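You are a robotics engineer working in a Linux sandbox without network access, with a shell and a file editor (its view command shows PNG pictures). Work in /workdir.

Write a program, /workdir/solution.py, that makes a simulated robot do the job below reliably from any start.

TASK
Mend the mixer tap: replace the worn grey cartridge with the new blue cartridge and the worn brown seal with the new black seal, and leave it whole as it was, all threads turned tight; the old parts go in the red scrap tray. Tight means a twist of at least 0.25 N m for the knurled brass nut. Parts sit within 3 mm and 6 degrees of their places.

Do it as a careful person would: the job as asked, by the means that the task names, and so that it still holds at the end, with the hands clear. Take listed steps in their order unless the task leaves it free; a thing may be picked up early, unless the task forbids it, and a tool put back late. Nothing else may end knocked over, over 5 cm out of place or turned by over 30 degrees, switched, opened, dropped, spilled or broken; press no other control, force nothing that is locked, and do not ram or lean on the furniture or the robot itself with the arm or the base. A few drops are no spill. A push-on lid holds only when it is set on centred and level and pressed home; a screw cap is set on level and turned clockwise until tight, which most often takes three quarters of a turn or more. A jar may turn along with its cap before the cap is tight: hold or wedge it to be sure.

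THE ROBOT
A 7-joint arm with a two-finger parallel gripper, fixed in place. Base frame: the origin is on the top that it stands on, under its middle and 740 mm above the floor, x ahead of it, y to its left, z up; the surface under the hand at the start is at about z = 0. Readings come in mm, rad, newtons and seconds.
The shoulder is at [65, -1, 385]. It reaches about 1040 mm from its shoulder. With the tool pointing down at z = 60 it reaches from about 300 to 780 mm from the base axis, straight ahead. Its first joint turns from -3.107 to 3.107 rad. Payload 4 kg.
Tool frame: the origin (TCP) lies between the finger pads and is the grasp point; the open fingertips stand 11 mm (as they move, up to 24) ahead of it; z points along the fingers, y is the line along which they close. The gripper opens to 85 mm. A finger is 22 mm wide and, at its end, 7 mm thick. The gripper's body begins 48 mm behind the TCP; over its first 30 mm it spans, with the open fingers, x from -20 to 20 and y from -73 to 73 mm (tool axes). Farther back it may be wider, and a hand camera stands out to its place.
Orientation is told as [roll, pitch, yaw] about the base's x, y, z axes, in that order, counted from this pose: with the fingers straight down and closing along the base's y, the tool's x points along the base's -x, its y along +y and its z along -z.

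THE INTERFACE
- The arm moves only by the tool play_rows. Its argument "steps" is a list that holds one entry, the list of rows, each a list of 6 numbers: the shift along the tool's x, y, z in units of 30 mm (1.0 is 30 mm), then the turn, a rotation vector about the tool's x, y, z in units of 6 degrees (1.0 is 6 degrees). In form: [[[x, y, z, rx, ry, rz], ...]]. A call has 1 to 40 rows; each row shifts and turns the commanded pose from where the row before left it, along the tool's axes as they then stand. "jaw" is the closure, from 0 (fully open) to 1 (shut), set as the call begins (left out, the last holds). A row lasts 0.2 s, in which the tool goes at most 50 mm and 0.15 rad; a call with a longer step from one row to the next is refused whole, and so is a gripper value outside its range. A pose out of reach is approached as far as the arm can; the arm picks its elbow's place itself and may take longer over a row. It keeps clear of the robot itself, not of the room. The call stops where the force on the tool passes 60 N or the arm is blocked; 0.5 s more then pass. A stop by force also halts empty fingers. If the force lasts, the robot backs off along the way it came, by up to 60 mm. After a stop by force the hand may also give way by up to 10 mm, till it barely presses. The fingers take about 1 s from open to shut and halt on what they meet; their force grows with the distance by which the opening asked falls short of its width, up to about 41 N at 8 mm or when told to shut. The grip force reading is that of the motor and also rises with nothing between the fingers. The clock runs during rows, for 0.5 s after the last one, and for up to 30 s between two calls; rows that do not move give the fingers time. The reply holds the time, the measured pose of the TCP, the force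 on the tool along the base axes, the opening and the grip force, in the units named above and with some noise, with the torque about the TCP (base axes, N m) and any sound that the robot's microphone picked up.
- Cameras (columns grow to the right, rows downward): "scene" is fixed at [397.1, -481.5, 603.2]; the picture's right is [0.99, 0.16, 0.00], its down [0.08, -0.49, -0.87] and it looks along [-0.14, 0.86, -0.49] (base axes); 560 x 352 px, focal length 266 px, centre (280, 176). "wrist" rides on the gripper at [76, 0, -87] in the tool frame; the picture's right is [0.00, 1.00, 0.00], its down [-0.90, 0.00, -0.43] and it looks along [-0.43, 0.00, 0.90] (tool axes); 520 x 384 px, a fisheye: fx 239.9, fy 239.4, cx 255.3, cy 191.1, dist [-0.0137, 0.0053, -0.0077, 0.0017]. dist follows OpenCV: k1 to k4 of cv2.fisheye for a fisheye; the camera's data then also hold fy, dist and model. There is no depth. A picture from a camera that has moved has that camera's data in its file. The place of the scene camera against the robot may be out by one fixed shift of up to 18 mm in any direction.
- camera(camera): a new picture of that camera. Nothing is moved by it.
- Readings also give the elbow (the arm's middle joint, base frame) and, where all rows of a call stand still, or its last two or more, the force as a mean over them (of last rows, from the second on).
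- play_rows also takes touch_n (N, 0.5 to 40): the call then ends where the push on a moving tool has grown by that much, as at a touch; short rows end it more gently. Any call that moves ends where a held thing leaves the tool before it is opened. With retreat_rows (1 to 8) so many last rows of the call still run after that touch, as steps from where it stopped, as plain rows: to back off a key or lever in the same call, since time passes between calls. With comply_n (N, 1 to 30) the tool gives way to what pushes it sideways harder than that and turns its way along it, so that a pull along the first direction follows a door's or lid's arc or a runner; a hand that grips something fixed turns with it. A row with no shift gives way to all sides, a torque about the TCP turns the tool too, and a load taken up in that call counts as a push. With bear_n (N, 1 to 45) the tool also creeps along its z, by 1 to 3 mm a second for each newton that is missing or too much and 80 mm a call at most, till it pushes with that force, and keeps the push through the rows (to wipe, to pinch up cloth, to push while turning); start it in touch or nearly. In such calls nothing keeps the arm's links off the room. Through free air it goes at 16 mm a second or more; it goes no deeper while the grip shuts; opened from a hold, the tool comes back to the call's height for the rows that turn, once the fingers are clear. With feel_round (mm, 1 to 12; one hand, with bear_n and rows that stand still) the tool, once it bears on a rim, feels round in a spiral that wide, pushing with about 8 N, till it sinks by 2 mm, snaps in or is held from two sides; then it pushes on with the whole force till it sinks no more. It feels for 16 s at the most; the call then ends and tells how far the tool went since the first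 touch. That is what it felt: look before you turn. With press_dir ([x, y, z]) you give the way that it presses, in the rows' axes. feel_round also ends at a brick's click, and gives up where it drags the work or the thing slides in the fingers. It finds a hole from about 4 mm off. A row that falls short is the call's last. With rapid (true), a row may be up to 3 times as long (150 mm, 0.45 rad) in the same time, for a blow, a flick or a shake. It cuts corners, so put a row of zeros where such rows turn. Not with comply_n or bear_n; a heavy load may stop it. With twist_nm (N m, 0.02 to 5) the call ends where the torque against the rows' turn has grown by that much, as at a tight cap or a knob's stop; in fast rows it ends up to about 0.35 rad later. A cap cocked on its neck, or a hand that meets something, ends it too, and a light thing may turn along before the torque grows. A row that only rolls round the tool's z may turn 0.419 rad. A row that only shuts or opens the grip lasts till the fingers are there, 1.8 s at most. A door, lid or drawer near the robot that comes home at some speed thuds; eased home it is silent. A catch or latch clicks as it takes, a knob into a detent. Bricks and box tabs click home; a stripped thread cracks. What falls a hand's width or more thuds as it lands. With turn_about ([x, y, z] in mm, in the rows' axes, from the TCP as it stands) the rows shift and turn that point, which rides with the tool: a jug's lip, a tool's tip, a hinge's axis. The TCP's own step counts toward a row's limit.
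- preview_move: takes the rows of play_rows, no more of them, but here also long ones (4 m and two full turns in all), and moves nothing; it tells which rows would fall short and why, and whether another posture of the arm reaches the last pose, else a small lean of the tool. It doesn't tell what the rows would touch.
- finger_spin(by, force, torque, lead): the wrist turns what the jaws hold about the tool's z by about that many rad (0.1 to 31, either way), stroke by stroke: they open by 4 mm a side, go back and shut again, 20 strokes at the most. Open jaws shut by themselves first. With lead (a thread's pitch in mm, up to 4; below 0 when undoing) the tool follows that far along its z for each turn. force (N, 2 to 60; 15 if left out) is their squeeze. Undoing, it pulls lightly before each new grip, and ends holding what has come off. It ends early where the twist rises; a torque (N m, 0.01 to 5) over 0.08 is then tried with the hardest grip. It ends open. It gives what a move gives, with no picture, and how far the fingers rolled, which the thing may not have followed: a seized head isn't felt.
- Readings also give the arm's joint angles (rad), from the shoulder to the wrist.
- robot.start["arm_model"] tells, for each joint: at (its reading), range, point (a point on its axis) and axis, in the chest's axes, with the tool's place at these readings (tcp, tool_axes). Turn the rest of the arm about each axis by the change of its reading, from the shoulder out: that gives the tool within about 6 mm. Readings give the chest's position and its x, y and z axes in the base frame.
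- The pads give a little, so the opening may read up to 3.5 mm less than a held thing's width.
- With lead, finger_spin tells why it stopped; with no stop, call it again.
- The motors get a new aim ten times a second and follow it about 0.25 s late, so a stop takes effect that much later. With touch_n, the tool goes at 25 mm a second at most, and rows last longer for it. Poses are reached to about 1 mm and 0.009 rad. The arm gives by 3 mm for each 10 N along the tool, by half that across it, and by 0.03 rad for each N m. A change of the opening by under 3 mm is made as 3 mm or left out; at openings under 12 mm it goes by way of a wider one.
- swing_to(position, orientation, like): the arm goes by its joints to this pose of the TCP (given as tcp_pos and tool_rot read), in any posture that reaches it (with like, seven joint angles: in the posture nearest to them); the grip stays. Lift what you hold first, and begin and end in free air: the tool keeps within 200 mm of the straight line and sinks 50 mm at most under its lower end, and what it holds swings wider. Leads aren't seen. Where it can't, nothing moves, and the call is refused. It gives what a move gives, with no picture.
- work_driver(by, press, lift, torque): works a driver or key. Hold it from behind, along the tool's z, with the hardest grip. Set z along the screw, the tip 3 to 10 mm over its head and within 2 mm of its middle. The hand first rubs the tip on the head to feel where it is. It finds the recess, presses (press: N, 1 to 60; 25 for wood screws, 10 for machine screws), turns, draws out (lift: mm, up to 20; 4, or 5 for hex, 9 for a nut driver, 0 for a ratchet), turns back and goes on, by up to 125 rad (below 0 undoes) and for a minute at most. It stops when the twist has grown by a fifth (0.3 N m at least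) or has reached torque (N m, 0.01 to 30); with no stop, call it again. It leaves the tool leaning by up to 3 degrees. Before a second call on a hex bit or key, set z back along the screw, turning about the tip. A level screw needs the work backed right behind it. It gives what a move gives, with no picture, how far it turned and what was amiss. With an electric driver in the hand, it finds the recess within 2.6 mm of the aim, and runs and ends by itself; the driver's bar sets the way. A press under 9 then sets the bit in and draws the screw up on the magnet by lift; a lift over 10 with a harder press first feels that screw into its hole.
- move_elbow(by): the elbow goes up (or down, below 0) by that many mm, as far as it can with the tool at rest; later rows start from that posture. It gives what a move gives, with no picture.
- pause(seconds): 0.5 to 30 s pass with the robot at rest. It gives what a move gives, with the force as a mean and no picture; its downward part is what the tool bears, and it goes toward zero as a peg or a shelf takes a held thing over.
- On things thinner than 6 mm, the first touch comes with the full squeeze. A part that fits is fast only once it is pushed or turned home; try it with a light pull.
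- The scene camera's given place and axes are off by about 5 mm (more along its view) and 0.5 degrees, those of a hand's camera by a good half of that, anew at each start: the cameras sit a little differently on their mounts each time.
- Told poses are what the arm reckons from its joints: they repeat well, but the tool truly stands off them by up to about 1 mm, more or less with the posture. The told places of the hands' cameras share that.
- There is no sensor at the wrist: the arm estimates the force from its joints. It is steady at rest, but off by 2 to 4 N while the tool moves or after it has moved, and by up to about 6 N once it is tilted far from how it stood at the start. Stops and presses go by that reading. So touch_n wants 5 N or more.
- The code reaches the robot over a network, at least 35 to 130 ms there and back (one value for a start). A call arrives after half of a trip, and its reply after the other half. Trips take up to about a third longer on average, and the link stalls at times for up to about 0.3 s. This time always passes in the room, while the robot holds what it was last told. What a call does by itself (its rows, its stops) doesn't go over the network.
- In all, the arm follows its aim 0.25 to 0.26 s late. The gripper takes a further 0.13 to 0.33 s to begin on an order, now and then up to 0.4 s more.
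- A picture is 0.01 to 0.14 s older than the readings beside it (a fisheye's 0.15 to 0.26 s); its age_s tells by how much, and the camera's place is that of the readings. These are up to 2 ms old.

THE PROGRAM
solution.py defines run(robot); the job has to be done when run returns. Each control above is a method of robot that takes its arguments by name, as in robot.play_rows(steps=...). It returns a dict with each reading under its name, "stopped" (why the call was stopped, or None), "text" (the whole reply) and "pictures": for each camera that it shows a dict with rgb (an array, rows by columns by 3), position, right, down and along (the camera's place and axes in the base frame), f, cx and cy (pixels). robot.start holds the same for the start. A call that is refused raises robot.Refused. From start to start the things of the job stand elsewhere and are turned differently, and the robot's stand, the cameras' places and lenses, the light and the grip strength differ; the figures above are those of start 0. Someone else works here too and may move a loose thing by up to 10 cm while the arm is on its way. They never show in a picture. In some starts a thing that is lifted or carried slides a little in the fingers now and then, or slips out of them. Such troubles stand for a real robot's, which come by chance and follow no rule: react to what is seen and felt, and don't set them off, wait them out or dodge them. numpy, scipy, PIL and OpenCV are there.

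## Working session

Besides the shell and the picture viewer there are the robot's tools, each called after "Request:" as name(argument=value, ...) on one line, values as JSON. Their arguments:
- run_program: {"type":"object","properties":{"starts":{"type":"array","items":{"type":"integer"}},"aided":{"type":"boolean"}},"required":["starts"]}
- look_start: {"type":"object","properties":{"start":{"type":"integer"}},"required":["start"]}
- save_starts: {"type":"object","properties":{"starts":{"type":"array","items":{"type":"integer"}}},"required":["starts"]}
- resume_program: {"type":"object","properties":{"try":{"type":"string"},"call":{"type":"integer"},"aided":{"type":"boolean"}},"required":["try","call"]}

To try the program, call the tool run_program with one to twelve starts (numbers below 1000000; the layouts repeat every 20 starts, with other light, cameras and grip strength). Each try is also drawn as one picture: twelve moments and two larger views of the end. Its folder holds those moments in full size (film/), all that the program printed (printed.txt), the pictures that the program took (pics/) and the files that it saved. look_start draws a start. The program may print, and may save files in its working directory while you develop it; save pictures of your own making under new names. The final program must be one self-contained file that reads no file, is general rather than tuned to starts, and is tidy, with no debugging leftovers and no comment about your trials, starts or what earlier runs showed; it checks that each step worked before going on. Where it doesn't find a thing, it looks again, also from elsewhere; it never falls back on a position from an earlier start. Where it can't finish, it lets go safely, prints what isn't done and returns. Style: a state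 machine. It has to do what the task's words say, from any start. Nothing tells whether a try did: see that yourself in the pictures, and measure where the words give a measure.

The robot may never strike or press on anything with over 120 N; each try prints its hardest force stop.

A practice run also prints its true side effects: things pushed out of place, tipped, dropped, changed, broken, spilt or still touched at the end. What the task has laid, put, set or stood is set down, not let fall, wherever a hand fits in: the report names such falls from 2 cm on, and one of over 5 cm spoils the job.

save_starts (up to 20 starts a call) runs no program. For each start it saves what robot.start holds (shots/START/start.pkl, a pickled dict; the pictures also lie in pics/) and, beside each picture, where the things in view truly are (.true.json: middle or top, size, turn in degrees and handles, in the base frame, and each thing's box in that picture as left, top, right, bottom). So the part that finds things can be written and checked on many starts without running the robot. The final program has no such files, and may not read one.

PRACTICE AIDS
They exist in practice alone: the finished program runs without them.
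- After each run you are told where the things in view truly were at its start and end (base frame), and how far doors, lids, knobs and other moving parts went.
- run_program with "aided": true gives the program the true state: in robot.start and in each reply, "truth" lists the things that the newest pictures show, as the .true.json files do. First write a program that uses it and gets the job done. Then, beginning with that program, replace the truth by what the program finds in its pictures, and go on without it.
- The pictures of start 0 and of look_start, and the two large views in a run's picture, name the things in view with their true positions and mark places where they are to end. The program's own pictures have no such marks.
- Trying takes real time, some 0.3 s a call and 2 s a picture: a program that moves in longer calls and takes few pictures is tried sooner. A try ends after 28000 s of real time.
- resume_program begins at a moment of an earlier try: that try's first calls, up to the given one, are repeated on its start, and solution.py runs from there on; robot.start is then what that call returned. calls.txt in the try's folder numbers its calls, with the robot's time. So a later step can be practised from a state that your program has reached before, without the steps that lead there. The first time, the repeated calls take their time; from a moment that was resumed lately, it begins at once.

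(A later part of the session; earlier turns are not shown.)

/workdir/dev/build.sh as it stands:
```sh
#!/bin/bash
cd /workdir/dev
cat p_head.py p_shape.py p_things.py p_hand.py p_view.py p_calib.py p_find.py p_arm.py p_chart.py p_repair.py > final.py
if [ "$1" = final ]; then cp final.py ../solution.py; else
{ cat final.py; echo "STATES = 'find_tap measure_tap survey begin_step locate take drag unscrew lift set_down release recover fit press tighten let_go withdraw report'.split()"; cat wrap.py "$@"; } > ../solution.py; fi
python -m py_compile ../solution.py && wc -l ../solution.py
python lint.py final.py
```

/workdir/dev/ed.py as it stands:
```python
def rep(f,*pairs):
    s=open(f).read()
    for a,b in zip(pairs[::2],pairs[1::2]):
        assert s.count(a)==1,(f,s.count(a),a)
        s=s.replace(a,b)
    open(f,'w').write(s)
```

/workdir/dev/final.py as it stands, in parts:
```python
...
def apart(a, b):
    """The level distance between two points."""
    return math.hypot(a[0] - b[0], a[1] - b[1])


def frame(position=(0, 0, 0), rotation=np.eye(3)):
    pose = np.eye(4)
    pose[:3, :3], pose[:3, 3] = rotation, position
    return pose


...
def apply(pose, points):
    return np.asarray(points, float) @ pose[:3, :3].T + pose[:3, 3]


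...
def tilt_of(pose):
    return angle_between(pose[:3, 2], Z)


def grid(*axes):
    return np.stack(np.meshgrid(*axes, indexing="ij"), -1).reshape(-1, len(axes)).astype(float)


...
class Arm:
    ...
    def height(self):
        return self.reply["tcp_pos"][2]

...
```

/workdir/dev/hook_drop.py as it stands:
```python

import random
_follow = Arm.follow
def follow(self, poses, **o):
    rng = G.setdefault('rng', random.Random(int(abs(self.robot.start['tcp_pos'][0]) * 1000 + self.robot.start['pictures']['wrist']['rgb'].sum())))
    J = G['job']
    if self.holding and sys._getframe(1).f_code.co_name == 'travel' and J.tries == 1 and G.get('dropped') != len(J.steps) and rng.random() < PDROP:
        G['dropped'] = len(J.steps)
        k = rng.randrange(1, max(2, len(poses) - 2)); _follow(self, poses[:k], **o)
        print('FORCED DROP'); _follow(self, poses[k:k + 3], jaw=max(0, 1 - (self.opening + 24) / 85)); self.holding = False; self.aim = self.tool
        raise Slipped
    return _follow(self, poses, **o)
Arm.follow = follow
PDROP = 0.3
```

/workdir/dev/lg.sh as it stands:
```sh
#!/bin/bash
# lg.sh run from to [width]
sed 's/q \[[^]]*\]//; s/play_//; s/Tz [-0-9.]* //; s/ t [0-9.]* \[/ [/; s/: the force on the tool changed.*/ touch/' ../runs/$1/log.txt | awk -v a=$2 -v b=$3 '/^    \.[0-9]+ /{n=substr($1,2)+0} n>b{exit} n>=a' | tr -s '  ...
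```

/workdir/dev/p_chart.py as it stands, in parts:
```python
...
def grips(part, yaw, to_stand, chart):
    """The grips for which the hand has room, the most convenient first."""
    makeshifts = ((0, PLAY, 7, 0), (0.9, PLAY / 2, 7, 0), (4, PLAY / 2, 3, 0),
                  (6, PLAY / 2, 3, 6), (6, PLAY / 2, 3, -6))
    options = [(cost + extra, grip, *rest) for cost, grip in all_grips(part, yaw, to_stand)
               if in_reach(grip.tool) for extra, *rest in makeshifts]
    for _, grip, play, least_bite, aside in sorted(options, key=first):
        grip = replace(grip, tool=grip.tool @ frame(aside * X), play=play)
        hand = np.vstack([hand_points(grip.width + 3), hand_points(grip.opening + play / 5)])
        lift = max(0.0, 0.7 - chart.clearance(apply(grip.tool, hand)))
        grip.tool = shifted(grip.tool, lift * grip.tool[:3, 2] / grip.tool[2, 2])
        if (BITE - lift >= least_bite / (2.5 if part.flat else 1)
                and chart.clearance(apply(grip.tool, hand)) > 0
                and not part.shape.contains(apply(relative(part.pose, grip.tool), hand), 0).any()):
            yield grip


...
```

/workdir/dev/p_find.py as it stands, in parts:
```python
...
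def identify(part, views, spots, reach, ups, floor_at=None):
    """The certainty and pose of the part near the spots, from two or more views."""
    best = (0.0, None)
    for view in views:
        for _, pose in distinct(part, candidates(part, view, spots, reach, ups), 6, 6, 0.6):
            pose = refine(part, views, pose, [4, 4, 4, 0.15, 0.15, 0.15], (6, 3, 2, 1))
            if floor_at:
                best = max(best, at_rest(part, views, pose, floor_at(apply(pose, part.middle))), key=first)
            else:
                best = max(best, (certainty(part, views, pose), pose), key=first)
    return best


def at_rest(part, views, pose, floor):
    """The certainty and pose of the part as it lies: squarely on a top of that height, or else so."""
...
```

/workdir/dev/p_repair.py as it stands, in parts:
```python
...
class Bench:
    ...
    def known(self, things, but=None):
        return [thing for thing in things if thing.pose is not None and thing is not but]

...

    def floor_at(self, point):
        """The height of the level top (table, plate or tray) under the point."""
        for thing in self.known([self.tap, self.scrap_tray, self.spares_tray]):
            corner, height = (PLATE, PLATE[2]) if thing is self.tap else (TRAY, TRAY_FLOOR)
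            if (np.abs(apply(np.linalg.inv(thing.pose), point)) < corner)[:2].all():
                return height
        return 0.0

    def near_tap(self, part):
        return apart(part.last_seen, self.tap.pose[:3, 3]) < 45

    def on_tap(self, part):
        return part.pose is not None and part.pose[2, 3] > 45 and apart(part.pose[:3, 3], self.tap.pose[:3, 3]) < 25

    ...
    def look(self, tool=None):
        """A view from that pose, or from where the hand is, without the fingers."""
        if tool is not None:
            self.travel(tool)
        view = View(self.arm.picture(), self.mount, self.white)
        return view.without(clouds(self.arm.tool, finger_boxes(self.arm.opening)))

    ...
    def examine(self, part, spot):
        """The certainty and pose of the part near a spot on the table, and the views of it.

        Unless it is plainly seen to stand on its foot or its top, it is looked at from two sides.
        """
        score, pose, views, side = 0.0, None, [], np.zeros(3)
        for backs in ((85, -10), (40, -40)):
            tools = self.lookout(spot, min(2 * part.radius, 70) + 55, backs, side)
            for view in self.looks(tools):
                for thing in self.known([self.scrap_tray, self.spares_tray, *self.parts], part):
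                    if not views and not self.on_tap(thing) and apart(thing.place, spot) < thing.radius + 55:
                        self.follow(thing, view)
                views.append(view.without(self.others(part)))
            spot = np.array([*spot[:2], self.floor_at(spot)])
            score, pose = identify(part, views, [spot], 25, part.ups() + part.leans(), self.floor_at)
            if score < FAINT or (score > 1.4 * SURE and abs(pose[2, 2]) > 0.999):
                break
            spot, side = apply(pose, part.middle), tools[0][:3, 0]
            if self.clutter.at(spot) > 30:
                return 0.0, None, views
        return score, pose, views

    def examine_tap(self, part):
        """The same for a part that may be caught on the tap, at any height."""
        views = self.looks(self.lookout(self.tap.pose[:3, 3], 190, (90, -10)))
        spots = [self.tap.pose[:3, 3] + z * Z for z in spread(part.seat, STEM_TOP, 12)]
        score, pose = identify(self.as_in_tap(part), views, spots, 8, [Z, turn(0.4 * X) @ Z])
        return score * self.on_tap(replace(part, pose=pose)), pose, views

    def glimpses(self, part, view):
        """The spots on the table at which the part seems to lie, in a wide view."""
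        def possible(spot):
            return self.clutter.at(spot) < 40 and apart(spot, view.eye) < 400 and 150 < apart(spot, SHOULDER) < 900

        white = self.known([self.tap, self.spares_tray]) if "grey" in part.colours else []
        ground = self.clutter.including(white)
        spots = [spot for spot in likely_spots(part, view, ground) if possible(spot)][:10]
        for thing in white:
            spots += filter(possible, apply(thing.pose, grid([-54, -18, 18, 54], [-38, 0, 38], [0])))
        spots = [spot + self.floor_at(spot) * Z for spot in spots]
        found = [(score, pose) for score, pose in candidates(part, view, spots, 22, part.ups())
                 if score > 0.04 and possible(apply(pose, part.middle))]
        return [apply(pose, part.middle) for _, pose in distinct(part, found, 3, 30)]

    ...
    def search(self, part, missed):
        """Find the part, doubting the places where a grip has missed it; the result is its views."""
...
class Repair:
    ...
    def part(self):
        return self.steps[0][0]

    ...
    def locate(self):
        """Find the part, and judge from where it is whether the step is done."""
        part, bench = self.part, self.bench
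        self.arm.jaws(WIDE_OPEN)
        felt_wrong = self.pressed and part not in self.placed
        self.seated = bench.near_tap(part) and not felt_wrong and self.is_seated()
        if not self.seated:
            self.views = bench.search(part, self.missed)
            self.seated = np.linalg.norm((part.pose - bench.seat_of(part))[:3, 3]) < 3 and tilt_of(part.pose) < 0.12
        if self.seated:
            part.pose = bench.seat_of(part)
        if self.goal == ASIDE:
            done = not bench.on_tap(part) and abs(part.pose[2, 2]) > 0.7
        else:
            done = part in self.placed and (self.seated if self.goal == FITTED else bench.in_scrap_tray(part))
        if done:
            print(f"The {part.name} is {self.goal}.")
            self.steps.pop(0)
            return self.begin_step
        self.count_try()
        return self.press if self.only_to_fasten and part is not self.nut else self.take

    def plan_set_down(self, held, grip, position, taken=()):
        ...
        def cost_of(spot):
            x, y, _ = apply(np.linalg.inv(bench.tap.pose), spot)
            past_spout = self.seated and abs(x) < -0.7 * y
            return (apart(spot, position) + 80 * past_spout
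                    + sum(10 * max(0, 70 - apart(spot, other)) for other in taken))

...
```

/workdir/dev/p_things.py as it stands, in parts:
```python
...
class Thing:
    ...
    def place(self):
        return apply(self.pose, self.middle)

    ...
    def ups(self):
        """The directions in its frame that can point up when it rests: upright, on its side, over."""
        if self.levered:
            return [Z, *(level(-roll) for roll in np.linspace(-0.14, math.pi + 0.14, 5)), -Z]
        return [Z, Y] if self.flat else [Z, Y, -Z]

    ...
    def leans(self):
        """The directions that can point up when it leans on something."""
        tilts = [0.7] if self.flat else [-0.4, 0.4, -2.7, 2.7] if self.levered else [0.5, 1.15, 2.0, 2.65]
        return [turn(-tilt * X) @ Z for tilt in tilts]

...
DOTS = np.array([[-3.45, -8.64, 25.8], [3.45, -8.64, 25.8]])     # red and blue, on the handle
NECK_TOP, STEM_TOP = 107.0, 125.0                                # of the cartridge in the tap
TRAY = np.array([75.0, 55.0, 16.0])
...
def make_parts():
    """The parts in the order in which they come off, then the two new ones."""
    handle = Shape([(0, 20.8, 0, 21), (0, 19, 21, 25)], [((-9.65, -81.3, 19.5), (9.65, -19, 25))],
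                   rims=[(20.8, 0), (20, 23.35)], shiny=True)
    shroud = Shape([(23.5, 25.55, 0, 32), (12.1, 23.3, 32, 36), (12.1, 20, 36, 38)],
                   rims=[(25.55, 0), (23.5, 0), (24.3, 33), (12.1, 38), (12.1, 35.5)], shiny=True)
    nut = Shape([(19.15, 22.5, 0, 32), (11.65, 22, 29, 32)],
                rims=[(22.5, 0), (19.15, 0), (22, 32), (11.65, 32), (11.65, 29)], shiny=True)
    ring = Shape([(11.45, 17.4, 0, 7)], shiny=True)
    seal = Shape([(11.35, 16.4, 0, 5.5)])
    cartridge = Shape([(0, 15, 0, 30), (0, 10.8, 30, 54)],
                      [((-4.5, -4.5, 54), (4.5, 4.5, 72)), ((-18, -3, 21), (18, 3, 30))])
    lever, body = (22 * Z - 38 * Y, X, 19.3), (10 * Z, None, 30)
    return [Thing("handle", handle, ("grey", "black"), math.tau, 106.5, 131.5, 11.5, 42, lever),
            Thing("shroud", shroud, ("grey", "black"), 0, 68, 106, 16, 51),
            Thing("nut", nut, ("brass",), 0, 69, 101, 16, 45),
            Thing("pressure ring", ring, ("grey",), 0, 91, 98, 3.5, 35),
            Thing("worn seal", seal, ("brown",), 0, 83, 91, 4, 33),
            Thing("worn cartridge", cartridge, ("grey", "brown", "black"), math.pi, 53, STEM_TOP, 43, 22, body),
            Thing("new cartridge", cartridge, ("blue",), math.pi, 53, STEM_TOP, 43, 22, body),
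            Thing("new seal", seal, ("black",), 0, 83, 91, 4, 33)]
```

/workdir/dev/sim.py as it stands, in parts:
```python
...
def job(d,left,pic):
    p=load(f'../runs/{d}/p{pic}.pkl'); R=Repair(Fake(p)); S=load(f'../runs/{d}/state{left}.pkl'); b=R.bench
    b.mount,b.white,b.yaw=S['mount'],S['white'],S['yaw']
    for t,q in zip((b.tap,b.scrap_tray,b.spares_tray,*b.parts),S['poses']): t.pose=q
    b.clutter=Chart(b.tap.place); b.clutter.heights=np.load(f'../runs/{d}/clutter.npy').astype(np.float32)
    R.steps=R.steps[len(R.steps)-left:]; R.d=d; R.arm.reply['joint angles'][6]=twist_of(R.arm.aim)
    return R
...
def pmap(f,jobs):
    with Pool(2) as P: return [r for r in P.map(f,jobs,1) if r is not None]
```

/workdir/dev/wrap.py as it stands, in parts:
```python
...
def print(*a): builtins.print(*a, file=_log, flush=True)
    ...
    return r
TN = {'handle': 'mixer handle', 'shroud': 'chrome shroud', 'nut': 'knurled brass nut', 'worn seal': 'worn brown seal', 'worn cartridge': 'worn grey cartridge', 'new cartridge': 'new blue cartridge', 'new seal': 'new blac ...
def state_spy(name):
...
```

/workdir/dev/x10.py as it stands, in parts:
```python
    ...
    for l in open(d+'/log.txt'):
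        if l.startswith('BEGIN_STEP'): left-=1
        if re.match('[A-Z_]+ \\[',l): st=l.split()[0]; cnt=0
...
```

```bash
cd /workdir/dev; ./lg.sh 036_start46 221 250 130 | grep -E 'examine|T \[|touch' | tail -8; tail -22 ../runs/036_start46/log.txt | grep -E 'examine|T \['; echo; ./lg.sh 036_start53 197 300 150 | grep -E "choose_grip|examine|truth|touch|DRAG|jaw': 0.74"; echo;  ./lg.sh 036_start44 225 421 150 | grep -E "choose_grip|examine|truth|touch|DRAG|T \[" | uniq | head -40
```

```text
 .227 8 {'touch_n': 12} [171.1 139.7 32.1] L2.8 F [0.0, -1.3, 0.9] w 47.2 
LIFT [worn seal] call 228 t 361.6
 T [166.5 -37.4 66. ] tilt 87 yaw -18.0 [45.0, 86.0]
 .233 12 {'touch_n': 7} [169.8 4.8 34.9] L2.9 F [0.4, -1.7, -0.8] w 22.0 stopped in row 10 touch
 T [169.4 5.9 20. ] tilt 90 yaw -8.0 [0.0, 40.0]
 T [169.4 5.9 20. ] tilt 90 yaw -8.0 [0.0, 40.0]
 T [169.4 5.9 20. ] tilt 90 yaw -8.0 [0.0, 40.0]
 examine(worn seal) -> (0.35 <[169. 4.1 20.4] tilt 90 yaw -6>) p248 3.6s
    T [201.  -28.9  19. ] tilt 90 yaw 65.0 [-3.0, 40.0]
    T [201.  -28.9  19. ] tilt 90 yaw 65.0 [-3.0, 40.0]
    T [201.  -28.9  19. ] tilt 90 yaw 65.0 [-3.0, 40.0]
    T [201.  -28.9  19. ] tilt 90 yaw 65.0 [-3.0, 40.0]
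  examine(worn cartridge) -> (0.35 <[167.8 -15.9  19. ] tilt 90 yaw 69>) p638 8.1s
REPORT [] call 639 t 974.4

 examine(worn seal) -> (0.40 <[140.2 4.5 4. ] tilt 0 yaw 162>) p210 1.2s
 truth - mine [-1. -1.1 1.2] tilt 180 yaw 30.0 163
 choose_grip() -> Grip<[145.4 1.5 28.1] tilt 180 yaw -30> w33+7.0 up[ 0. -0. 1.] p210 0.2s
 .216 9 {'touch_n': 12} [145.2 1.3 31.7] L0.5 F [0.0, -0.8, 3.9] w 40.4 
 examine(worn seal) -> (0.41 <[140.3 4.6 4. ] tilt 0 yaw 165>) p224 1.1s
 truth - mine [-1.1 -1.2 1.2] tilt 180 yaw 30.0 167
 choose_grip() -> Grip<[140.3 4.6 28.1] tilt 180 yaw 0> w33+7.0 up[-0. -0. 1.] p224 0.1s
 .230 9 {'touch_n': 12} [140.3 4.8 32.5] L0.3 F [-1.8, -0.9, 5.8] w 40.0 
 examine(worn seal) -> (0.42 <[140.7 4.8 4. ] tilt 0 yaw -83>) p238 1.1s
 truth - mine [-0.5 -0.4 1.2] tilt 180 yaw 30.0 -82
 choose_grip() -> Grip<[146.7 4.8 28.1] tilt 180 yaw 0> w33+7.0 up[-0. -0. 1.] p238 0.2s
 .244 9 {'touch_n': 12} [146.9 5.5 32.4] L0.6 F [-2.2, -0.3, 4.7] w 40.0 
 examine(worn seal) -> (0.42 <[140.8 5.3 4. ] tilt 0 yaw 108>) p252 1.1s
 truth - mine [-0.5 -0.9 1.2] tilt 180 yaw 30.0 110
 choose_grip() -> Grip<[134.8 5.3 28.1] tilt 180 yaw 0> w33+7.0 up[-0. -0. 1.] p252 0.2s
DRAG [worn seal] call 252 t 372.9
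 .255 8 {'touch_n': 7} [149.3 13.7 35.8] L0.2 F [-3.3, -2.5, 2.9] w 0.0 
 examine(worn seal) -> (0.42 <[155.1 -8.6 4. ] tilt 0 yaw -167>) p265 5.1s
 truth - mine [-0.2 -0.4 2.2] tilt 175 yaw 31.0 -165
 choose_grip() -> Grip<[155.1 -8.6 28.1] tilt 180 yaw 0> w33+14.0 up[-0. 0. 1.] p265 0.1s
 .271 9 {'touch_n': 12} [155.6 -8.7 31.6] L0.4 F [-0.7, -0.9, 4.0] w 47.6 
 examine(worn seal) -> (0.43 <[155.7 -8.5 4. ] tilt 0 yaw 110>) p279 1.1s
 truth - mine [-0.8 -0.5 1.2] tilt 180 yaw 30.0 111
 choose_grip() -> Grip<[160.9 -11.5 28.1] tilt 180 yaw -30> w33+7.0 up[-0. 0. 1.] p279 0.2s
 .286 9 {'touch_n': 12} [159.5 -12. 28.3] L0.2 F [-2.8, 1.1, -3.0] w 40.4 
 .287 1 {'jaw': 0.74} [159.5 -12. 28.4] L0.2 F [-2.7, 1.3, -2.8] w 21.2 
 .295 12 {'touch_n': 7} [168. -24.8 28. ] L0.0 F [-1.6, 1.1, -0.9] w 21.2 stopped in row 10 touch

 T [-106.8 -93.1 35. ] tilt 0 yaw -112.0 [32.0, 39.0]
 examine(pressure ring) -> (0.16 <[-106.7 -75.9 17.4] tilt 90 yaw 9>) p244 3.6s
 T [-106.8 -93.1 35. ] tilt 0 yaw -112.0 [32.0, 39.0]
 examine(pressure ring) -> (0.10 <[-207.6 -56.8 21.4] tilt 90 yaw 8>) p256 3.4s
 T [-106.8 -93.1 35. ] tilt 0 yaw -112.0 [32.0, 39.0]
 examine(pressure ring) -> (0.11 <[-188. -102.5 4. ] tilt 0 yaw -19>) p268 3.8s
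 T [-106.8 -93.1 35. ] tilt 0 yaw -112.0 [32.0, 39.0]
 examine(pressure ring) -> (0.10 <[-203.6 -57.7 17.4] tilt 90 yaw -179>) p283 3.4s
 T [-106.8 -93.1 35. ] tilt 0 yaw -112.0 [32.0, 39.0]
 examine(pressure ring) -> (0.09 <[-20.6 26.8 23.4] tilt 90 yaw -106>) p295 3.2s
 T [-106.8 -93.1 35. ] tilt 0 yaw -112.0 [32.0, 39.0]
 examine(pressure ring) -> (0.15 <[-107.8 -76. 17.4] tilt 90 yaw 10>) p310 3.5s
 T [-106.8 -93.1 35. ] tilt 0 yaw -112.0 [32.0, 39.0]
 examine(pressure ring) -> (0.10 <[ 27.5 -21.3 24.9] tilt 88 yaw 57>) p322 3.2s
 T [-106.8 -93.1 35. ] tilt 0 yaw -112.0 [32.0, 39.0]
 examine(pressure ring) -> (0.09 <[-206.9 -85.6 21.4] tilt 90 yaw 176>) p337 3.3s
 T [-106.8 -93.1 35. ] tilt 0 yaw -112.0 [32.0, 39.0]
 examine(pressure ring) -> (0.16 <[-122.8 -95.3 17.4] tilt 90 yaw -86>) p352 3.5s
 T [-106.8 -93.1 35. ] tilt 0 yaw -112.0 [32.0, 39.0]
 examine(pressure ring) -> (0.13 <[ -7.1 -41.5 11.5] tilt 35 yaw 112>) p367 3.4s
 T [-106.8 -93.1 35. ] tilt 0 yaw -112.0 [32.0, 39.0]
 examine(pressure ring) -> (0.00 None) p376 0.9s
 examine(pressure ring) -> (0.00 None) p390 0.9s
 examine(pressure ring) -> (0.00 None) p400 0.9s
 truth - mine [ -6.7 -10.7 17.6] tilt 0 yaw -112.0 142
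 choose_grip() -> None p400 0.0s
DRAG [pressure ring] call 400 t 632.4
 .405 8 {'touch_n': 7} [-122.4 -91.7 62.7] L0.2 F [0.9, -2.0, 6.3] w 0.0 
 T [-119. -62.5 4. ] tilt 180 yaw -94.0 [0.0, 7.0]
 examine(pressure ring) -> (0.55 <[-119. -62.2 0. ] tilt 0 yaw -101>) p421 3.8s
```

```bash
cd /workdir/dev; cat > e15.py <<'E'
from ed import rep
rep('p_things.py',
'''NECK_TOP, STEM_TOP =''', '''SPOUT = grid([0], [-45, -60, -75, -90], [58])                    # where a part can sit on it
NECK_TOP, STEM_TOP =''')
rep('p_chart.py',
'''        grip = replace(grip, tool=grip.tool @ frame(aside * X), play=play)
''', '''        grip = replace(grip, tool=grip.tool @ frame(aside * X), play=play + 8 * part.soft)
''')
rep('p_repair.py',
'''    def floor_at(self, point):
        """The height of the level top (table, plate or tray) under the point."""
''', '''    def floor_at(self, part, point):
        """The height of the level top (table, plate, tray or other part) that the part would lie on."""
        for other in self.known(self.parts[:3], part):
            if not self.on_tap(other) and apart(other.pose[:3, 3], point) < other.width / 2:
                return apply(other.pose, other.shape.hull)[:, 2].max()
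''',
'''        return apart(part.last_seen, self.tap.pose[:3, 3]) < 45
''', '''        return min(apart(part.last_seen, apply(self.tap.pose, spot)) for spot in [0 * Z, *SPOUT]) < 45
''',
'''            spot = np.array([*spot[:2], self.floor_at(spot)])
            score, pose = identify(part, views, [spot], 25, part.ups() + part.leans(), self.floor_at)
''', '''            spot = np.array([*spot[:2], self.floor_at(part, spot)])
            score, pose = identify(part, views, [spot], 25, part.ups() + part.leans(), self.floor_at)
''',
'''        """The same for a part that may be caught on the tap, at any height."""
''', '''        """The same for a part that may be caught on the tap, at any height, or sit on the spout."""
''',
'''        return score * self.on_tap(replace(part, pose=pose)), pose, views
''', '''        caught = (score * self.on_tap(replace(part, pose=pose)), pose, views)
        score, pose = identify(part, views, apply(self.tap.pose, SPOUT), 10, [Z, -Z])
        return max(caught, (score * (apply(pose, part.middle)[2] > 55), pose, views), key=first)
''',
'''spot + self.floor_at(spot) * Z''', '''spot + self.floor_at(part, spot) * Z''',
'''            done = not bench.on_tap(part) and abs(part.pose[2, 2]) > 0.7
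''', '''            done = part.place[2] < 33 and abs(part.pose[2, 2]) > 0.7
''',
'''80 * past_spout''', '''250 * past_spout''')
rep('p_find.py', '''                best = max(best, at_rest(part, views, pose, floor_at(apply(pose, part.middle))), key=first)
''', '''                floor = floor_at(part, apply(pose, part.middle))
                best = max(best, at_rest(part, views, pose, floor), key=first)
''')
E
python e15.py; ./build.sh hook_drop.py; cat > y3.py <<'E'
# offline: examine_tap on all logged examine_tap calls
from sim import *
import re
TN = {'handle': 'mixer handle', 'shroud': 'chrome shroud', 'nut': 'knurled brass nut', 'worn seal': 'worn brown seal', 'worn cartridge': 'worn grey cartridge', 'new cartridge': 'new blue cartridge', 'new seal': 'new black seal','pressure ring':'pressure ring'}
jobs=[]
for d in sorted(glob.glob('../runs/03[126]_*')+glob.glob('../runs/02[79]_*')):
    if not os.path.exists(d+'/log.txt'): continue
    left=15; ps=sorted(int(os.path.basename(p)[1:-4]) for p in glob.glob(d+'/p[0-9]*.pkl'))
    for l in open(d+'/log.txt'):
        if l.startswith('BEGIN_STEP'): left-=1
        m=re.search(r'examine_tap.* p(\d+) ',l)
        if m and int(m[1]) in ps: i=ps.index(int(m[1])); jobs.append((d[8:],left,ps[i-1:i+1]))
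def f(j):
    d,left,ps=j; R=job(d,left,ps[0]); b=R.bench; part=R.part; part.pose=None; vs=[look(R,p) for p in ps]
    b.looks=lambda tools:vs; t=time.time(); s,pose,_=b.examine_tap(part)
    s2,p2=identify(part, vs, apply(b.tap.pose, SPOUT), 10, [Z, -Z])
    T=[t for v in vs for t in v.pic['truth'] if t['name']==TN[part.name]]; I=np.linalg.inv(b.tap.pose)
    return f"{d} {part.name} {s:.2f} {apply(I@pose,part.middle).round()} t{math.degrees(tilt_of(pose)):.0f} spout {s2:.2f} | {(apply(I,T[0]['centre']).round(),T[0]['tilt']) if T else None}"
print(*pmap(f,jobs),sep='\n')
E
timeout 500 python y3.py
```

```text
2006 ../solution.py
unused globals set()
unused attrs set()
long lines [337, 601, 742, 906, 1135, 1186, 1356, 1371, 1497, 1547, 1591, 1609, 1632, 1743, 1811]
027_start10 worn seal 0.44 [  1.  -0. 110.] t2 spout 0.03 | (array([  2.,  -0., 112.]), 7)
027_start13 worn seal 0.41 [  1.   1. 106.] t21 spout 0.03 | (array([  1.,  -2., 111.]), 15)
027_start15 worn seal 0.35 [ -6.  -1. 107.] t15 spout 0.02 | (array([ -7.,  -1., 111.]), 15)
027_start15 worn cartridge 0.23 [-3. -0. 89.] t2 spout 0.14 | (array([-2., -1., 91.]), 4)
027_start16 worn seal 0.37 [  2.   2. 109.] t4 spout 0.03 | (array([  2.,   1., 111.]), 9)
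027_start4 worn seal 0.42 [  1.   1. 111.] t11 spout 0.02 | (array([  1.,   1., 112.]), 13)
029_start1 new cartridge 0.02 [ 4. -7. 85.] t1 spout 0.02 | (array([-102.,   54.,   15.]), 90)
029_start3 worn seal 0.04 [ 1. -8. 88.] t13 spout 0.02 | (array([  38., -137.,    4.]), 0)
029_start6 new cartridge 0.02 [  6. -55.  89.] t3 spout 0.02 | (array([-100.,  -60.,   15.]), 90)
031_start2 handle 0.23 [ -0. -33.  74.] t173 spout 0.23 | (array([ -42., -159.,   13.]), 180)
031_start2 new cartridge 0.08 [ -9. -85.  99.] t176 spout 0.08 | (array([-30., -76.,  18.]), 86)
032_start1 new cartridge 0.02 [  6. -56.  92.] t3 spout 0.02 | None
032_start14 new cartridge 0.02 [  5. -69.  94.] t2 spout 0.02 | (array([-72.,  39.,  23.]), 90)
032_start14 handle 0.22 [ -0. -33.  79.] t177 spout 0.22 | (array([-266., -126.,   13.]), 0)
032_start16 worn seal 0.35 [ -3.  -3. 112.] t24 spout 0.03 | (array([ -3.,  -2., 112.]), 20)
032_start3 pressure ring 0.21 [  1. -87.  58.] t2 spout 0.21 | None
036_start56 nut 0.44 [ -3. -47.  70.] t171 spout 0.44 | (array([ -3., -48.,  71.]), 168)
```

```bash
cd /workdir/dev; python - <<'E'
from ed import rep
rep('p_repair.py','''        return max(caught, (score * (apply(pose, part.middle)[2] > 55), pose, views), key=first)
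''','''        score *= (apply(pose, part.middle)[2] > 55) * (0.45 if "grey" in part.colours else 1.0)
        return max(caught, (score, pose, views), key=first)
''')
E
./build.sh final; cat p_head.py p_shape.py p_view.py p_calib.py | head -460
```

```text
1911 ../solution.py
unused globals set()
unused attrs set()
long lines [337, 601, 742, 906, 1135, 1186, 1357, 1372, 1498, 1548, 1592, 1610, 1633, 1744, 1812]
"""Mend the mixer tap: change its cartridge and seal and put it together again.

The program is a state machine (class Repair). All lengths are in mm and all angles in rad. A pose
is a 4 x 4 matrix in the base frame. A part's own frame has its origin in the middle of its foot
and z along its axis; the tap's frame lies on the table, with the spout towards -y.
"""
import copy
import math
from contextlib import suppress
from dataclasses import dataclass, replace
from functools import cache, cached_property
from itertools import islice, product
from operator import itemgetter

import cv2
import numpy as np
from scipy.ndimage import maximum_filter1d
from scipy.optimize import least_squares
from scipy.spatial.transform import Rotation

X, Y, Z = np.eye(3)
first = itemgetter(0)


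# ---------------------------------------------------------------- geometry

def wrap(angle):
    return (angle + math.pi) % math.tau - math.pi


def unit(vectors):
    return vectors / np.maximum(np.linalg.norm(vectors, axis=-1, keepdims=True), 1e-9)


def heading(vector):
    return math.atan2(vector[1], vector[0])


def level(angle):
    """The level unit vector with that heading."""
    return np.array([math.cos(angle), math.sin(angle), 0.0])


def turn(vector):
    return Rotation.from_rotvec(vector).as_matrix()


def angle_between(a, b):
    return math.atan2(np.linalg.norm(np.cross(a, b)), a @ b)


def turn_onto(a, b):
    """The rotation vector of the shortest turn from direction a to direction b."""
    return unit(np.cross(a, b)) * angle_between(a, b)


def apart(a, b):
    """The level distance between two points."""
    return math.hypot(a[0] - b[0], a[1] - b[1])


def frame(position=(0, 0, 0), rotation=np.eye(3)):
    pose = np.eye(4)
    pose[:3, :3], pose[:3, 3] = rotation, position
    return pose


def shifted(pose, shift):
    return frame(pose[:3, 3] + shift, pose[:3, :3])


def apply(pose, points):
    return np.asarray(points, float) @ pose[:3, :3].T + pose[:3, 3]


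def relative(base, pose):
    """The pose in the frame of base."""
    return np.linalg.solve(base, pose)


def turned(pose, rotation, pivot):
    return frame(pivot + rotation @ (pose[:3, 3] - pivot), rotation @ pose[:3, :3])


def tilt_of(pose):
    return angle_between(pose[:3, 2], Z)


def grid(*axes):
    return np.stack(np.meshgrid(*axes, indexing="ij"), -1).reshape(-1, len(axes)).astype(float)


def spread(low, high, step):
    """Evenly spaced values from low to high, both included."""
    return np.linspace(low, high, max(1, math.ceil((high - low) / step)) + 1)


def even_steps(total, step):
    return np.diff(spread(0, abs(total), step)) * np.sign(total)


def clouds(pose, boxes):
    """For each of the boxes (two corners, in the pose's frame), points all through it."""
    return [apply(pose, grid(*(spread(a, b, 10) for a, b in zip(*box)))) for box in boxes]


# ---------------------------------------------------------------- shapes

class Shape:
    """A solid made of tubes about z (bore radius, radius, bottom, top) and of boxes (two corners).

    rims lists the circles (radius, height) that show as edges, where the tubes' own do not fit.
    The sides of a shiny shape mirror the table and so do not show its colour.
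    """

    def __init__(self, tubes=(), boxes=(), rims=None, shiny=False, step=2.5):
        self.tubes, self.shiny, self.step, self.screens = tubes, shiny, step, ()
        self.boxes = [np.array(box, float) for box in boxes]
        if rims is None:
            rims = sorted({(r, z) for tube in tubes for r in tube[:2] if r for z in tube[2:]})
        edges, faces = [], []
        for radius, z in rims:
            out = self._round(radius, step)
            edges.append(np.hstack([radius * out + z * Z, np.cross(Z, out)]))
        for bore, radius, bottom, top in tubes:
            for r in spread(bore + 1.2, radius - 1.2, 2 * step):
                out = self._round(r, 2 * step)
                faces += [np.hstack([r * out + z * Z, 0 * out + side * Z])
                          for z, side in ((bottom, -1), (top, 1))]
            out = self._round(radius, 2 * step)
            faces += [np.hstack([radius * out + z * Z, out])
                      for z in spread(bottom + 1.5, top - 1.5, 2 * step)]
        for low, high in self.boxes:
            for k, way in enumerate(np.eye(3)):
                inner = [spread(a + 1, b - 1, step * 2) for a, b in zip(low, high)]
                for end, side in ((low[k], -1), (high[k], 1)):
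                    points = grid(*inner[:k], [end], *inner[k + 1:])
                    faces.append(np.hstack([points, 0 * points + side * way]))
                ends = list(zip(low, high))
                points = grid(*ends[:k], spread(low[k] + 1, high[k] - 1, step), *ends[k + 1:])
                edges.append(np.hstack([points, 0 * points + way]))
        self.edges, self.faces = np.vstack(edges), np.vstack(faces)
        self.hull = np.vstack([self.edges[:, :3], self.faces[:, :3]])
        self.height = self.hull[:, 2].max()

    @staticmethod
    def _round(radius, step):
        angles = spread(0, math.tau, step / radius)[:-1]
        return np.stack([np.cos(angles), np.sin(angles), 0 * angles], 1)

    @cached_property
    def skin(self):
        """Points all over it, close together."""
        return Shape(self.tubes, self.boxes, step=0.8).hull

    def contains(self, points, depth=0.25):
        r, z = np.hypot(points[..., 0], points[..., 1]), points[..., 2]
        inside = np.zeros(r.shape, bool)
        for bore, radius, bottom, top in self.tubes:
            inside |= (r >= bore + depth * (bore > 0)) & (r < radius - depth) & (z > bottom) & (z < top)
        for low, high in self.boxes:
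            inside |= ((points > low + depth) & (points < high - depth)).all(-1)
        return inside

    def screened(self, other, height):
        """The same shape, partly hidden by another one whose foot is at that height."""
        twin = copy.copy(self)
        twin.screens += ((other, height * Z),)
        return twin

    def in_sight(self, points, eye):
        """Whether the eye sees the points; each ray is probed where it passes just under a face."""
        rays, probes = unit(eye - points) + 1e-9, []
        run = (rays[:, :2] ** 2).sum(1)
        nearest = -(points * rays)[:, :2].sum(1) / run
        miss = (points[:, :2] ** 2).sum(1) - run * nearest ** 2
        for _, radius, bottom, top in self.tubes:
            half = np.sqrt(np.maximum((radius - 0.5) ** 2 - miss, 0) / run)
            probes += [nearest - half, nearest + half]
            probes += [(z - points[:, 2]) / rays[:, 2] for z in (bottom + 0.3, top - 0.3)]
        for low, high in self.boxes:
            probes += [*((low + 0.5 - points) / rays).T, *((high - 0.5 - points) / rays).T]
        seen = ~self.contains(points + np.maximum(probes, 0.8)[..., None] * rays).any(0)
        for screen, foot in self.screens:
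            seen &= screen.in_sight(points - foot, eye - foot)
        return seen

    def outline(self, eye):
        """The edge points, with their tangents, that are seen from eye (in the shape's frame)."""
        edges, distance = [self.edges], math.hypot(eye[0], eye[1])
        for _, radius, bottom, top in self.tubes:
            if distance > 2 * radius and top - bottom > 5:
                for side in (-1, 1):
                    foot = radius * level(heading(eye) + side * math.acos(radius / distance))
                    edges.append([[*foot[:2], z, *Z] for z in spread(bottom + 1, top - 1, self.step)])
        edges = np.vstack(edges)
        sight = unit(eye - edges[:, :3])
        across = np.abs((sight * edges[:, 3:]).sum(1)) < 0.85
        return edges[across & self.in_sight(edges[:, :3], eye)]

    def surface(self, eye, up):
        """The points of the faces that show the shape's colour to the eye."""
        points, normals = self.faces[:, :3], self.faces[:, 3:]
        facing = (unit(eye - points) * normals).sum(1) > 0.3
        points = points[facing & ((normals @ up > 0.6) | (not self.shiny))]
        return points[self.in_sight(points, eye)]


# ---------------------------------------------------------------- pictures

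# log(red / green) and log(blue / green) under a light that makes the tap's plate white
HUES = {"green": (-0.26, -0.14), "grey": (0.0, -0.03), "red": (0.72, -0.07), "brown": (0.33, -0.2),
        "brass": (0.15, -0.9), "blue": (-0.3, 0.4)}


def sample(image, pixels):
    """The image's values at the given places (column, row); zero outside it."""
    shape, count = pixels.shape[:-1], pixels[..., 0].size
    places = np.zeros(((count // 1024 + 1) * 1024, 2), np.float32)
    places[:count] = pixels.reshape(-1, 2)
    values = cv2.remap(image, places.reshape(-1, 1024, 2), None, cv2.INTER_LINEAR)
    return values.reshape(len(places), *image.shape[2:])[:count].reshape(shape + image.shape[2:])


def blur(image, sigma):
    return cv2.GaussianBlur(image, (0, 0), sigma)


def white_of(picture):
    """The colour that white has in this camera's pictures, judged by the green table."""
    rgb = picture["rgb"].reshape(-1, 3) + 1.0
    green = (rgb[:, 1] > 1.12 * rgb[:, 0]) & (rgb[:, 1] > rgb[:, 2]) & (rgb[:, 1] > 50)
    if green.mean() < 0.02:
        return np.percentile(rgb, 90, axis=0)
    return np.median(rgb[green], 0) / np.exp(np.insert(HUES["green"], 1, 0) - 0.3)


class View:
    """A picture and the place of its camera, corrected by the error of the camera's mount."""

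    def __init__(self, picture, mount=np.zeros(6), white=np.ones(3)):
        self.rgb = (picture["rgb"] / white).astype(np.float32)
        self.glare = picture["rgb"][..., :2].min(2) > 235
        self.told_eye = np.array(picture["position"], float)
        self.told_axes = np.array([picture["right"], picture["down"], picture["along"]], float)
        self.focus = np.array([picture["f"], picture.get("fy") or picture["f"]])
        self.centre = np.array([picture["cx"], picture["cy"]]) - 0.5
        self.fisheye = picture["dist"] if picture.get("model") == "fisheye" else None
        self.open = np.ones(self.rgb.shape[:2], np.float32)
        if self.fisheye is not None:
            lens = np.zeros(self.open.shape, np.uint8)
            lit = cv2.findNonZero((blur(picture["rgb"].max(2), 2) > 20).astype(np.uint8))
            cv2.fillConvexPoly(lens, cv2.convexHull(lit), 1)
            self.open *= cv2.erode(lens, np.ones((11, 11)))
        self.remount(mount)

    def remount(self, mount):
        self.eye = self.told_eye + mount[:3] @ self.told_axes
        self.axes = turn(mount[3:]) @ self.told_axes

    def _stretch(self, angle):
        return 1 + sum(k * angle ** (2 * n + 2) for n, k in enumerate(self.fisheye))

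    def project(self, points):
        d = (points - self.eye) @ self.axes.T
        if self.fisheye is None:
            return d[..., :2] / np.maximum(d[..., 2:], 1.0) * self.focus + self.centre
        r = np.maximum(np.hypot(d[..., 0], d[..., 1]), 1e-9)
        angle = np.minimum(np.arctan2(r, d[..., 2]), 1.5)
        return d[..., :2] * (angle * self._stretch(angle) / r)[..., None] * self.focus + self.centre

    def on_level(self, pixels, z):
        """Where the rays of these pixels meet the level z."""
        flat = (np.asarray(pixels, float) - self.centre) / self.focus
        r = angle = np.linalg.norm(flat, axis=-1, keepdims=True)
        if self.fisheye is None:
            angle = np.arctan(r)
        else:
            for _ in range(5):
                angle = r / self._stretch(angle)
        rays = np.concatenate([unit(flat) * np.sin(angle), np.cos(angle)], -1) @ self.axes
        return self.eye + rays * (z - self.eye[2]) / np.minimum(rays[..., 2:], -1e-3)

    def without(self, clouds_of_points):
        """The view without those parts of the picture that the clouds take up."""
        view = copy.copy(self)
        view.open = self.open.copy()
        for derived in ("edges", "soft_edges", "colours"):
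            vars(view).pop(derived, None)
        for points in clouds_of_points:
            hull = cv2.convexHull(np.round(self.project(points)).astype(np.int32))
            cv2.fillConvexPoly(view.open, hull, 0)
            cv2.polylines(view.open, [hull], True, 0, 3)
        return view

    @cached_property
    def edges(self):
        """Per pixel (cos 2a, sin 2a) of the edge's normal, about 1 long on any clear edge."""
        smooth = blur(np.sqrt(self.rgb + 0.02), 0.8)
        dx, dy = (cv2.Scharr(smooth, -1, k, 1 - k, scale=1 / 32) for k in (1, 0))
        xx, yy, xy = (dx * dx).mean(2), (dy * dy).mean(2), (dx * dy).mean(2)
        grain = np.median((xx + yy)[self.open > 0])
        scale = self.open / (cv2.dilate(xx + yy, np.ones((3, 3))) + 8 * grain + 4e-5)
        return np.dstack([(xx - yy) * scale, 2 * xy * scale])

    @cached_property
    def soft_edges(self):
        return blur(self.edges, 1.3)

    @cached_property
    def colours(self):
        """Per pixel, the index of the nearest colour in HUES; -1 where nothing is seen."""
        light = np.log(blur(self.rgb, 0.7) + 0.02)
        hue = light[..., None, ::2] - light[..., None, 1:2]
        index = ((hue - list(HUES.values())) ** 2).sum(-1).argmin(-1)
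        value = light.max(-1)
        dark = (value < -1.2) | (value < cv2.morphologyEx(value, cv2.MORPH_CLOSE, np.ones((9, 9))) - 0.55)
        index[dark & (index <= list(HUES).index("grey"))] = len(HUES)
        return np.where(self.open > 0, index, -1)

    def mask(self, *names):
        mask = np.isin(self.colours, [[*HUES, "black"].index(name) for name in names])
        return (mask | self.glare if "brass" in names else mask) * self.open

    def trace(self, pose, outline):
        """The pixels of an outline and its normals in the picture."""
        points = apply(pose, outline[:, :3])
        pixels = self.project(points)
        along = unit(self.project(points + outline[:, 3:] @ pose[:3, :3].T * 0.3) - pixels)
        return pixels, along[:, ::-1] * [1, -1]

    @staticmethod
    def agreement(edges, pixels, normals):
        """How well the picture's edges at these pixels agree with the normals."""
        nx, ny = normals[..., 0], normals[..., 1]
        values = sample(edges, pixels)
        return values[..., 0] * (nx * nx - ny * ny) + values[..., 1] * 2 * nx * ny

    def nearest_edges(self, pixels, normals, reach):
        """For each pixel the best edge along its normal, and the weight that it deserves."""
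        steps = np.arange(-reach - 0.75, reach + 0.76, 0.25)
        profile = self.agreement(self.edges, pixels[:, None] + steps[:, None] * normals[:, None],
                                 normals[:, None])
        best = 3 + (profile * np.exp(-0.5 * (steps / reach) ** 2))[:, 3:-3].argmax(1)
        around = np.take_along_axis(profile, best[:, None] + np.arange(-3, 4), 1)
        weights = np.maximum(around - 0.5 * around[:, 3:4], 1e-6)
        offsets = steps[best] + weights @ np.arange(-3, 4) * 0.25 / weights.sum(1)
        return pixels + offsets[:, None] * normals, np.clip(around[:, 3] - 0.2, 0, 1)


def eye_in(pose, view):
    return pose[:3, :3].T @ (view.eye - pose[:3, 3])


def fit_outline(shape, views, pose_of, leeway, reaches=(3, 1.5, 1)):
    """The parameters for which the shape at pose_of(parameters) lies on the pictures' edges.

    They start at zero; leeway tells how far each of them may be expected to be off.
    """
    values = np.zeros(len(leeway))
    for reach in reaches:
        pose, found = pose_of(values * leeway), []
        for view in views:
            outline = shape.outline(eye_in(pose, view))
            pixels, normals = view.trace(pose, outline)
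            found.append((view, outline[:, :3], normals, *view.nearest_edges(pixels, normals, reach)))

        def misses(values):
            pose = pose_of(values * leeway)
            return np.concatenate([((view.project(apply(pose, points)) - edges) * normals).sum(1)
                                   * weights * 2 / reach
                                   for view, points, normals, edges, weights in found] + [values])

        values = least_squares(misses, values, loss="soft_l1", f_scale=0.7, max_nfev=8).x
    return values * leeway


def edge_scores(shape, views, pose):
    """The agreement of all the seen edge points of the shape with the pictures."""
    scores = []
    for view in views:
        pixels, normals = view.trace(pose, shape.outline(eye_in(pose, view)))
        scores.append(view.agreement(view.edges, pixels, normals)[sample(view.open, pixels) > 0.5])
    return np.concatenate(scores)



def find_dots(view, points, reach):
    """The pixels of the handle's red and blue dots near the given points, and how clear they are."""
    pixels, strengths = [], []
    window = grid(*[np.arange(-reach, reach + 1)] * 2)
    for point, channel in zip(points, (0, 2)):
        places = np.round(view.project(point)) + window
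        rgb = sample(view.rgb, places).reshape(2 * reach + 1, -1, 3)
        excess = blur(rgb[..., channel] - np.delete(rgb, channel, -1).mean(-1), 0.7)
        peak = np.unravel_index(blur(excess, 1.5).argmax(), excess.shape)
        top = max(excess[peak], 1e-3)
        labels = cv2.connectedComponents((excess > 0.4 * top).astype(np.uint8))[1]
        weights = ((labels == labels[peak]) * np.clip(excess / top - 0.4, 1e-6, 0.4)).ravel()
        pixels.append(weights @ places / weights.sum())
        strengths.append(top)
    return np.array(pixels), min(strengths)


def calibrate(views, tap, dots):
    """The error of the camera's mount and the tap's pose, from views of it from several sides.

    The plate's upper edges and the dots (in the tap's frame) serve as the target. The third result is
    the median miss of the dots in pixels.
    """
    rim = tap.shape.edges[np.abs(tap.shape.edges[:, 2] - PLATE[2]) < 0.1]
    rim = rim[(np.abs(rim[:, :2]) > PLATE[:2] - 0.1).any(1) & (np.abs(rim[:, :2]) < PLATE[:2] - 8).any(1)]
    leeway = np.array([3, 3, 6, 0.006, 0.006, 0.006, 10, 10, 0.1] + [2] * 6)

    def unpack(values):
        values = values * leeway
        for view in views:
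            view.remount(values[:6])
        pose = frame(tap.pose[:3, 3] + [*values[6:8], 0], turn(values[8] * Z) @ tap.pose[:3, :3])
        return pose, apply(pose, dots + values[9:].reshape(2, 3))

    values = np.zeros(len(leeway))
    for reach, loss in ((7, "soft_l1"), (4, "soft_l1"), (2, "cauchy"), (1.5, "cauchy")):
        (pose, points), found = unpack(values), []
        seen_dots = [find_dots(view, points, round(3 * reach) + 4)[0] for view in views]
        for view in views:
            pixels, normals = view.trace(pose, rim)
            edges, weights = view.nearest_edges(pixels, normals, reach)
            outwards = normals * np.sign(((pixels - view.project(pose[:3, 3])) * normals).sum(1))[:, None]
            weights *= sample(view.mask("green"), edges + 4 * outwards)
            weights *= sample(view.mask("grey"), edges - 3 * outwards)
            found.append((edges, normals, weights))

        def misses(values):
            pose, points = unpack(values)
            parts = [values]
            for view, seen, (edges, normals, weights) in zip(views, seen_dots, found):
                parts.append(((view.project(apply(pose, rim[:, :3])) - edges) * normals).sum(1) * weights / 0.2)
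                parts.append((view.project(points) - seen).ravel() / 0.12)
            return np.concatenate(parts)

        values = least_squares(misses, values, loss=loss, max_nfev=25).x
    pose, points = unpack(values)
    miss = np.median([np.abs(view.project(points) - seen) for view, seen in zip(views, seen_dots)])
    return values[:6] * leeway[:6], pose, miss
```

```bash
cd /workdir/dev; awk 'length>108 {print FILENAME":"FNR": "$0}' p_*.py
```

```text
p_arm.py:163:         self.play([[0, 0, -rise / 30 / len(angles), 0, 0, -angle / math.radians(6)] for angle in angles], **options)
p_calib.py:53:                 parts.append(((view.project(apply(pose, rim[:, :3])) - edges) * normals).sum(1) * weights / 0.2)
p_chart.py:168:     for top, swing, pitch in product(tops[::1 + len(tops) // 20], np.arange(12) * math.pi / 6, (0, 0.3, -0.3)):
p_find.py:132:         return tool @ shifted(turned(held, squashed @ turn(values[2] * held[:3, 2]), waist), [*values[:2], 0])
p_find.py:134:     values = fit_outline(part.shape, [view], pose_of, np.array([3, 1, 0.1 * (part.symmetry > 0)]), (7, 4, 2, 1.2))
p_repair.py:45:         return part.pose is not None and part.pose[2, 3] > 45 and apart(part.pose[:3, 3], self.tap.pose[:3, 3]) < 25
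p_repair.py:82:         corners = [leaned_into_reach(shifted(pose, (z - pose[2, 3]) * Z)) for pose, z in zip(poses, heights)]
p_repair.py:84:                 if not np.allclose(start, end, atol=0.02) for pose in arm.line(start, end, 1.3 * step, 0.148)]
p_repair.py:155:             if alike_only and set(part.colours).isdisjoint(thing.colours) and not (part.flat and thing.flat):
p_repair.py:173:             other = refine(thing, [view], candidates(thing, view, spots, reach, [pose[2, :3]])[0][1], SLIDING)
p_repair.py:191:                     if not views and not self.on_tap(thing) and apart(thing.place, spot) < thing.radius + 55:
p_repair.py:216:             return self.clutter.at(spot) < 40 and apart(spot, view.eye) < 400 and 150 < apart(spot, SHOULDER) < 900
p_repair.py:231:         places = sorted((apply(self.tap.pose, [x, y, 0]) for x, y in places), key=lambda p: apart(p, last_seen))
p_repair.py:355:                     score, pose = candidates(tap, self.views[0], [apply(pose, tap.middle * [1, 1, 0])], 35)[0]
p_repair.py:357:                     if score > 0.15 and find_dots(self.views[0], apply(bench.seat_of(self.part), DOTS), 10)[1] > 0.04:
p_repair.py:399:             score, pose = max([(likeness(thing, self.views[:4], pose), pose) for pose in poses] + [(0, None)],
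p_repair.py:407:             spot_best(seal, lambda view: apply(bench.spares_tray.pose, grid([-35, 35], [0], [TRAY_FLOOR])), 35)
p_repair.py:451:             self.seated = np.linalg.norm((part.pose - bench.seat_of(part))[:3, 3]) < 3 and tilt_of(part.pose) < 0.12
p_repair.py:457:             done = part in self.placed and (self.seated if self.goal == FITTED else bench.in_scrap_tray(part))
p_repair.py:469:             spots, floor = apply(bench.scrap_tray.pose, grid(spread(-40, 40, 10), spread(-24, 24, 12), [0])), TRAY_FLOOR
p_repair.py:492:             yaw += wrap((heading(part.pose[:3, 0]) - heading(bench.tap.pose[:3, 0])) * math.tau / part.symmetry
p_repair.py:603:             if not (drawn and arm.move(shifted(arm.aim, max(0, self.entry() - (arm.aim @ self.held)[2, 3]) * Z), 8)):
p_repair.py:671:         tool = min(tools, key=lambda tool: abs(wrap(yaw_and_lean(tool)[0] - bench.yaw)) + 9 * (not in_reach(tool)))
p_things.py:130:             Thing("worn cartridge", cartridge, ("grey", "brown", "black"), math.pi, 53, STEM_TOP, 43, 22, body),
```

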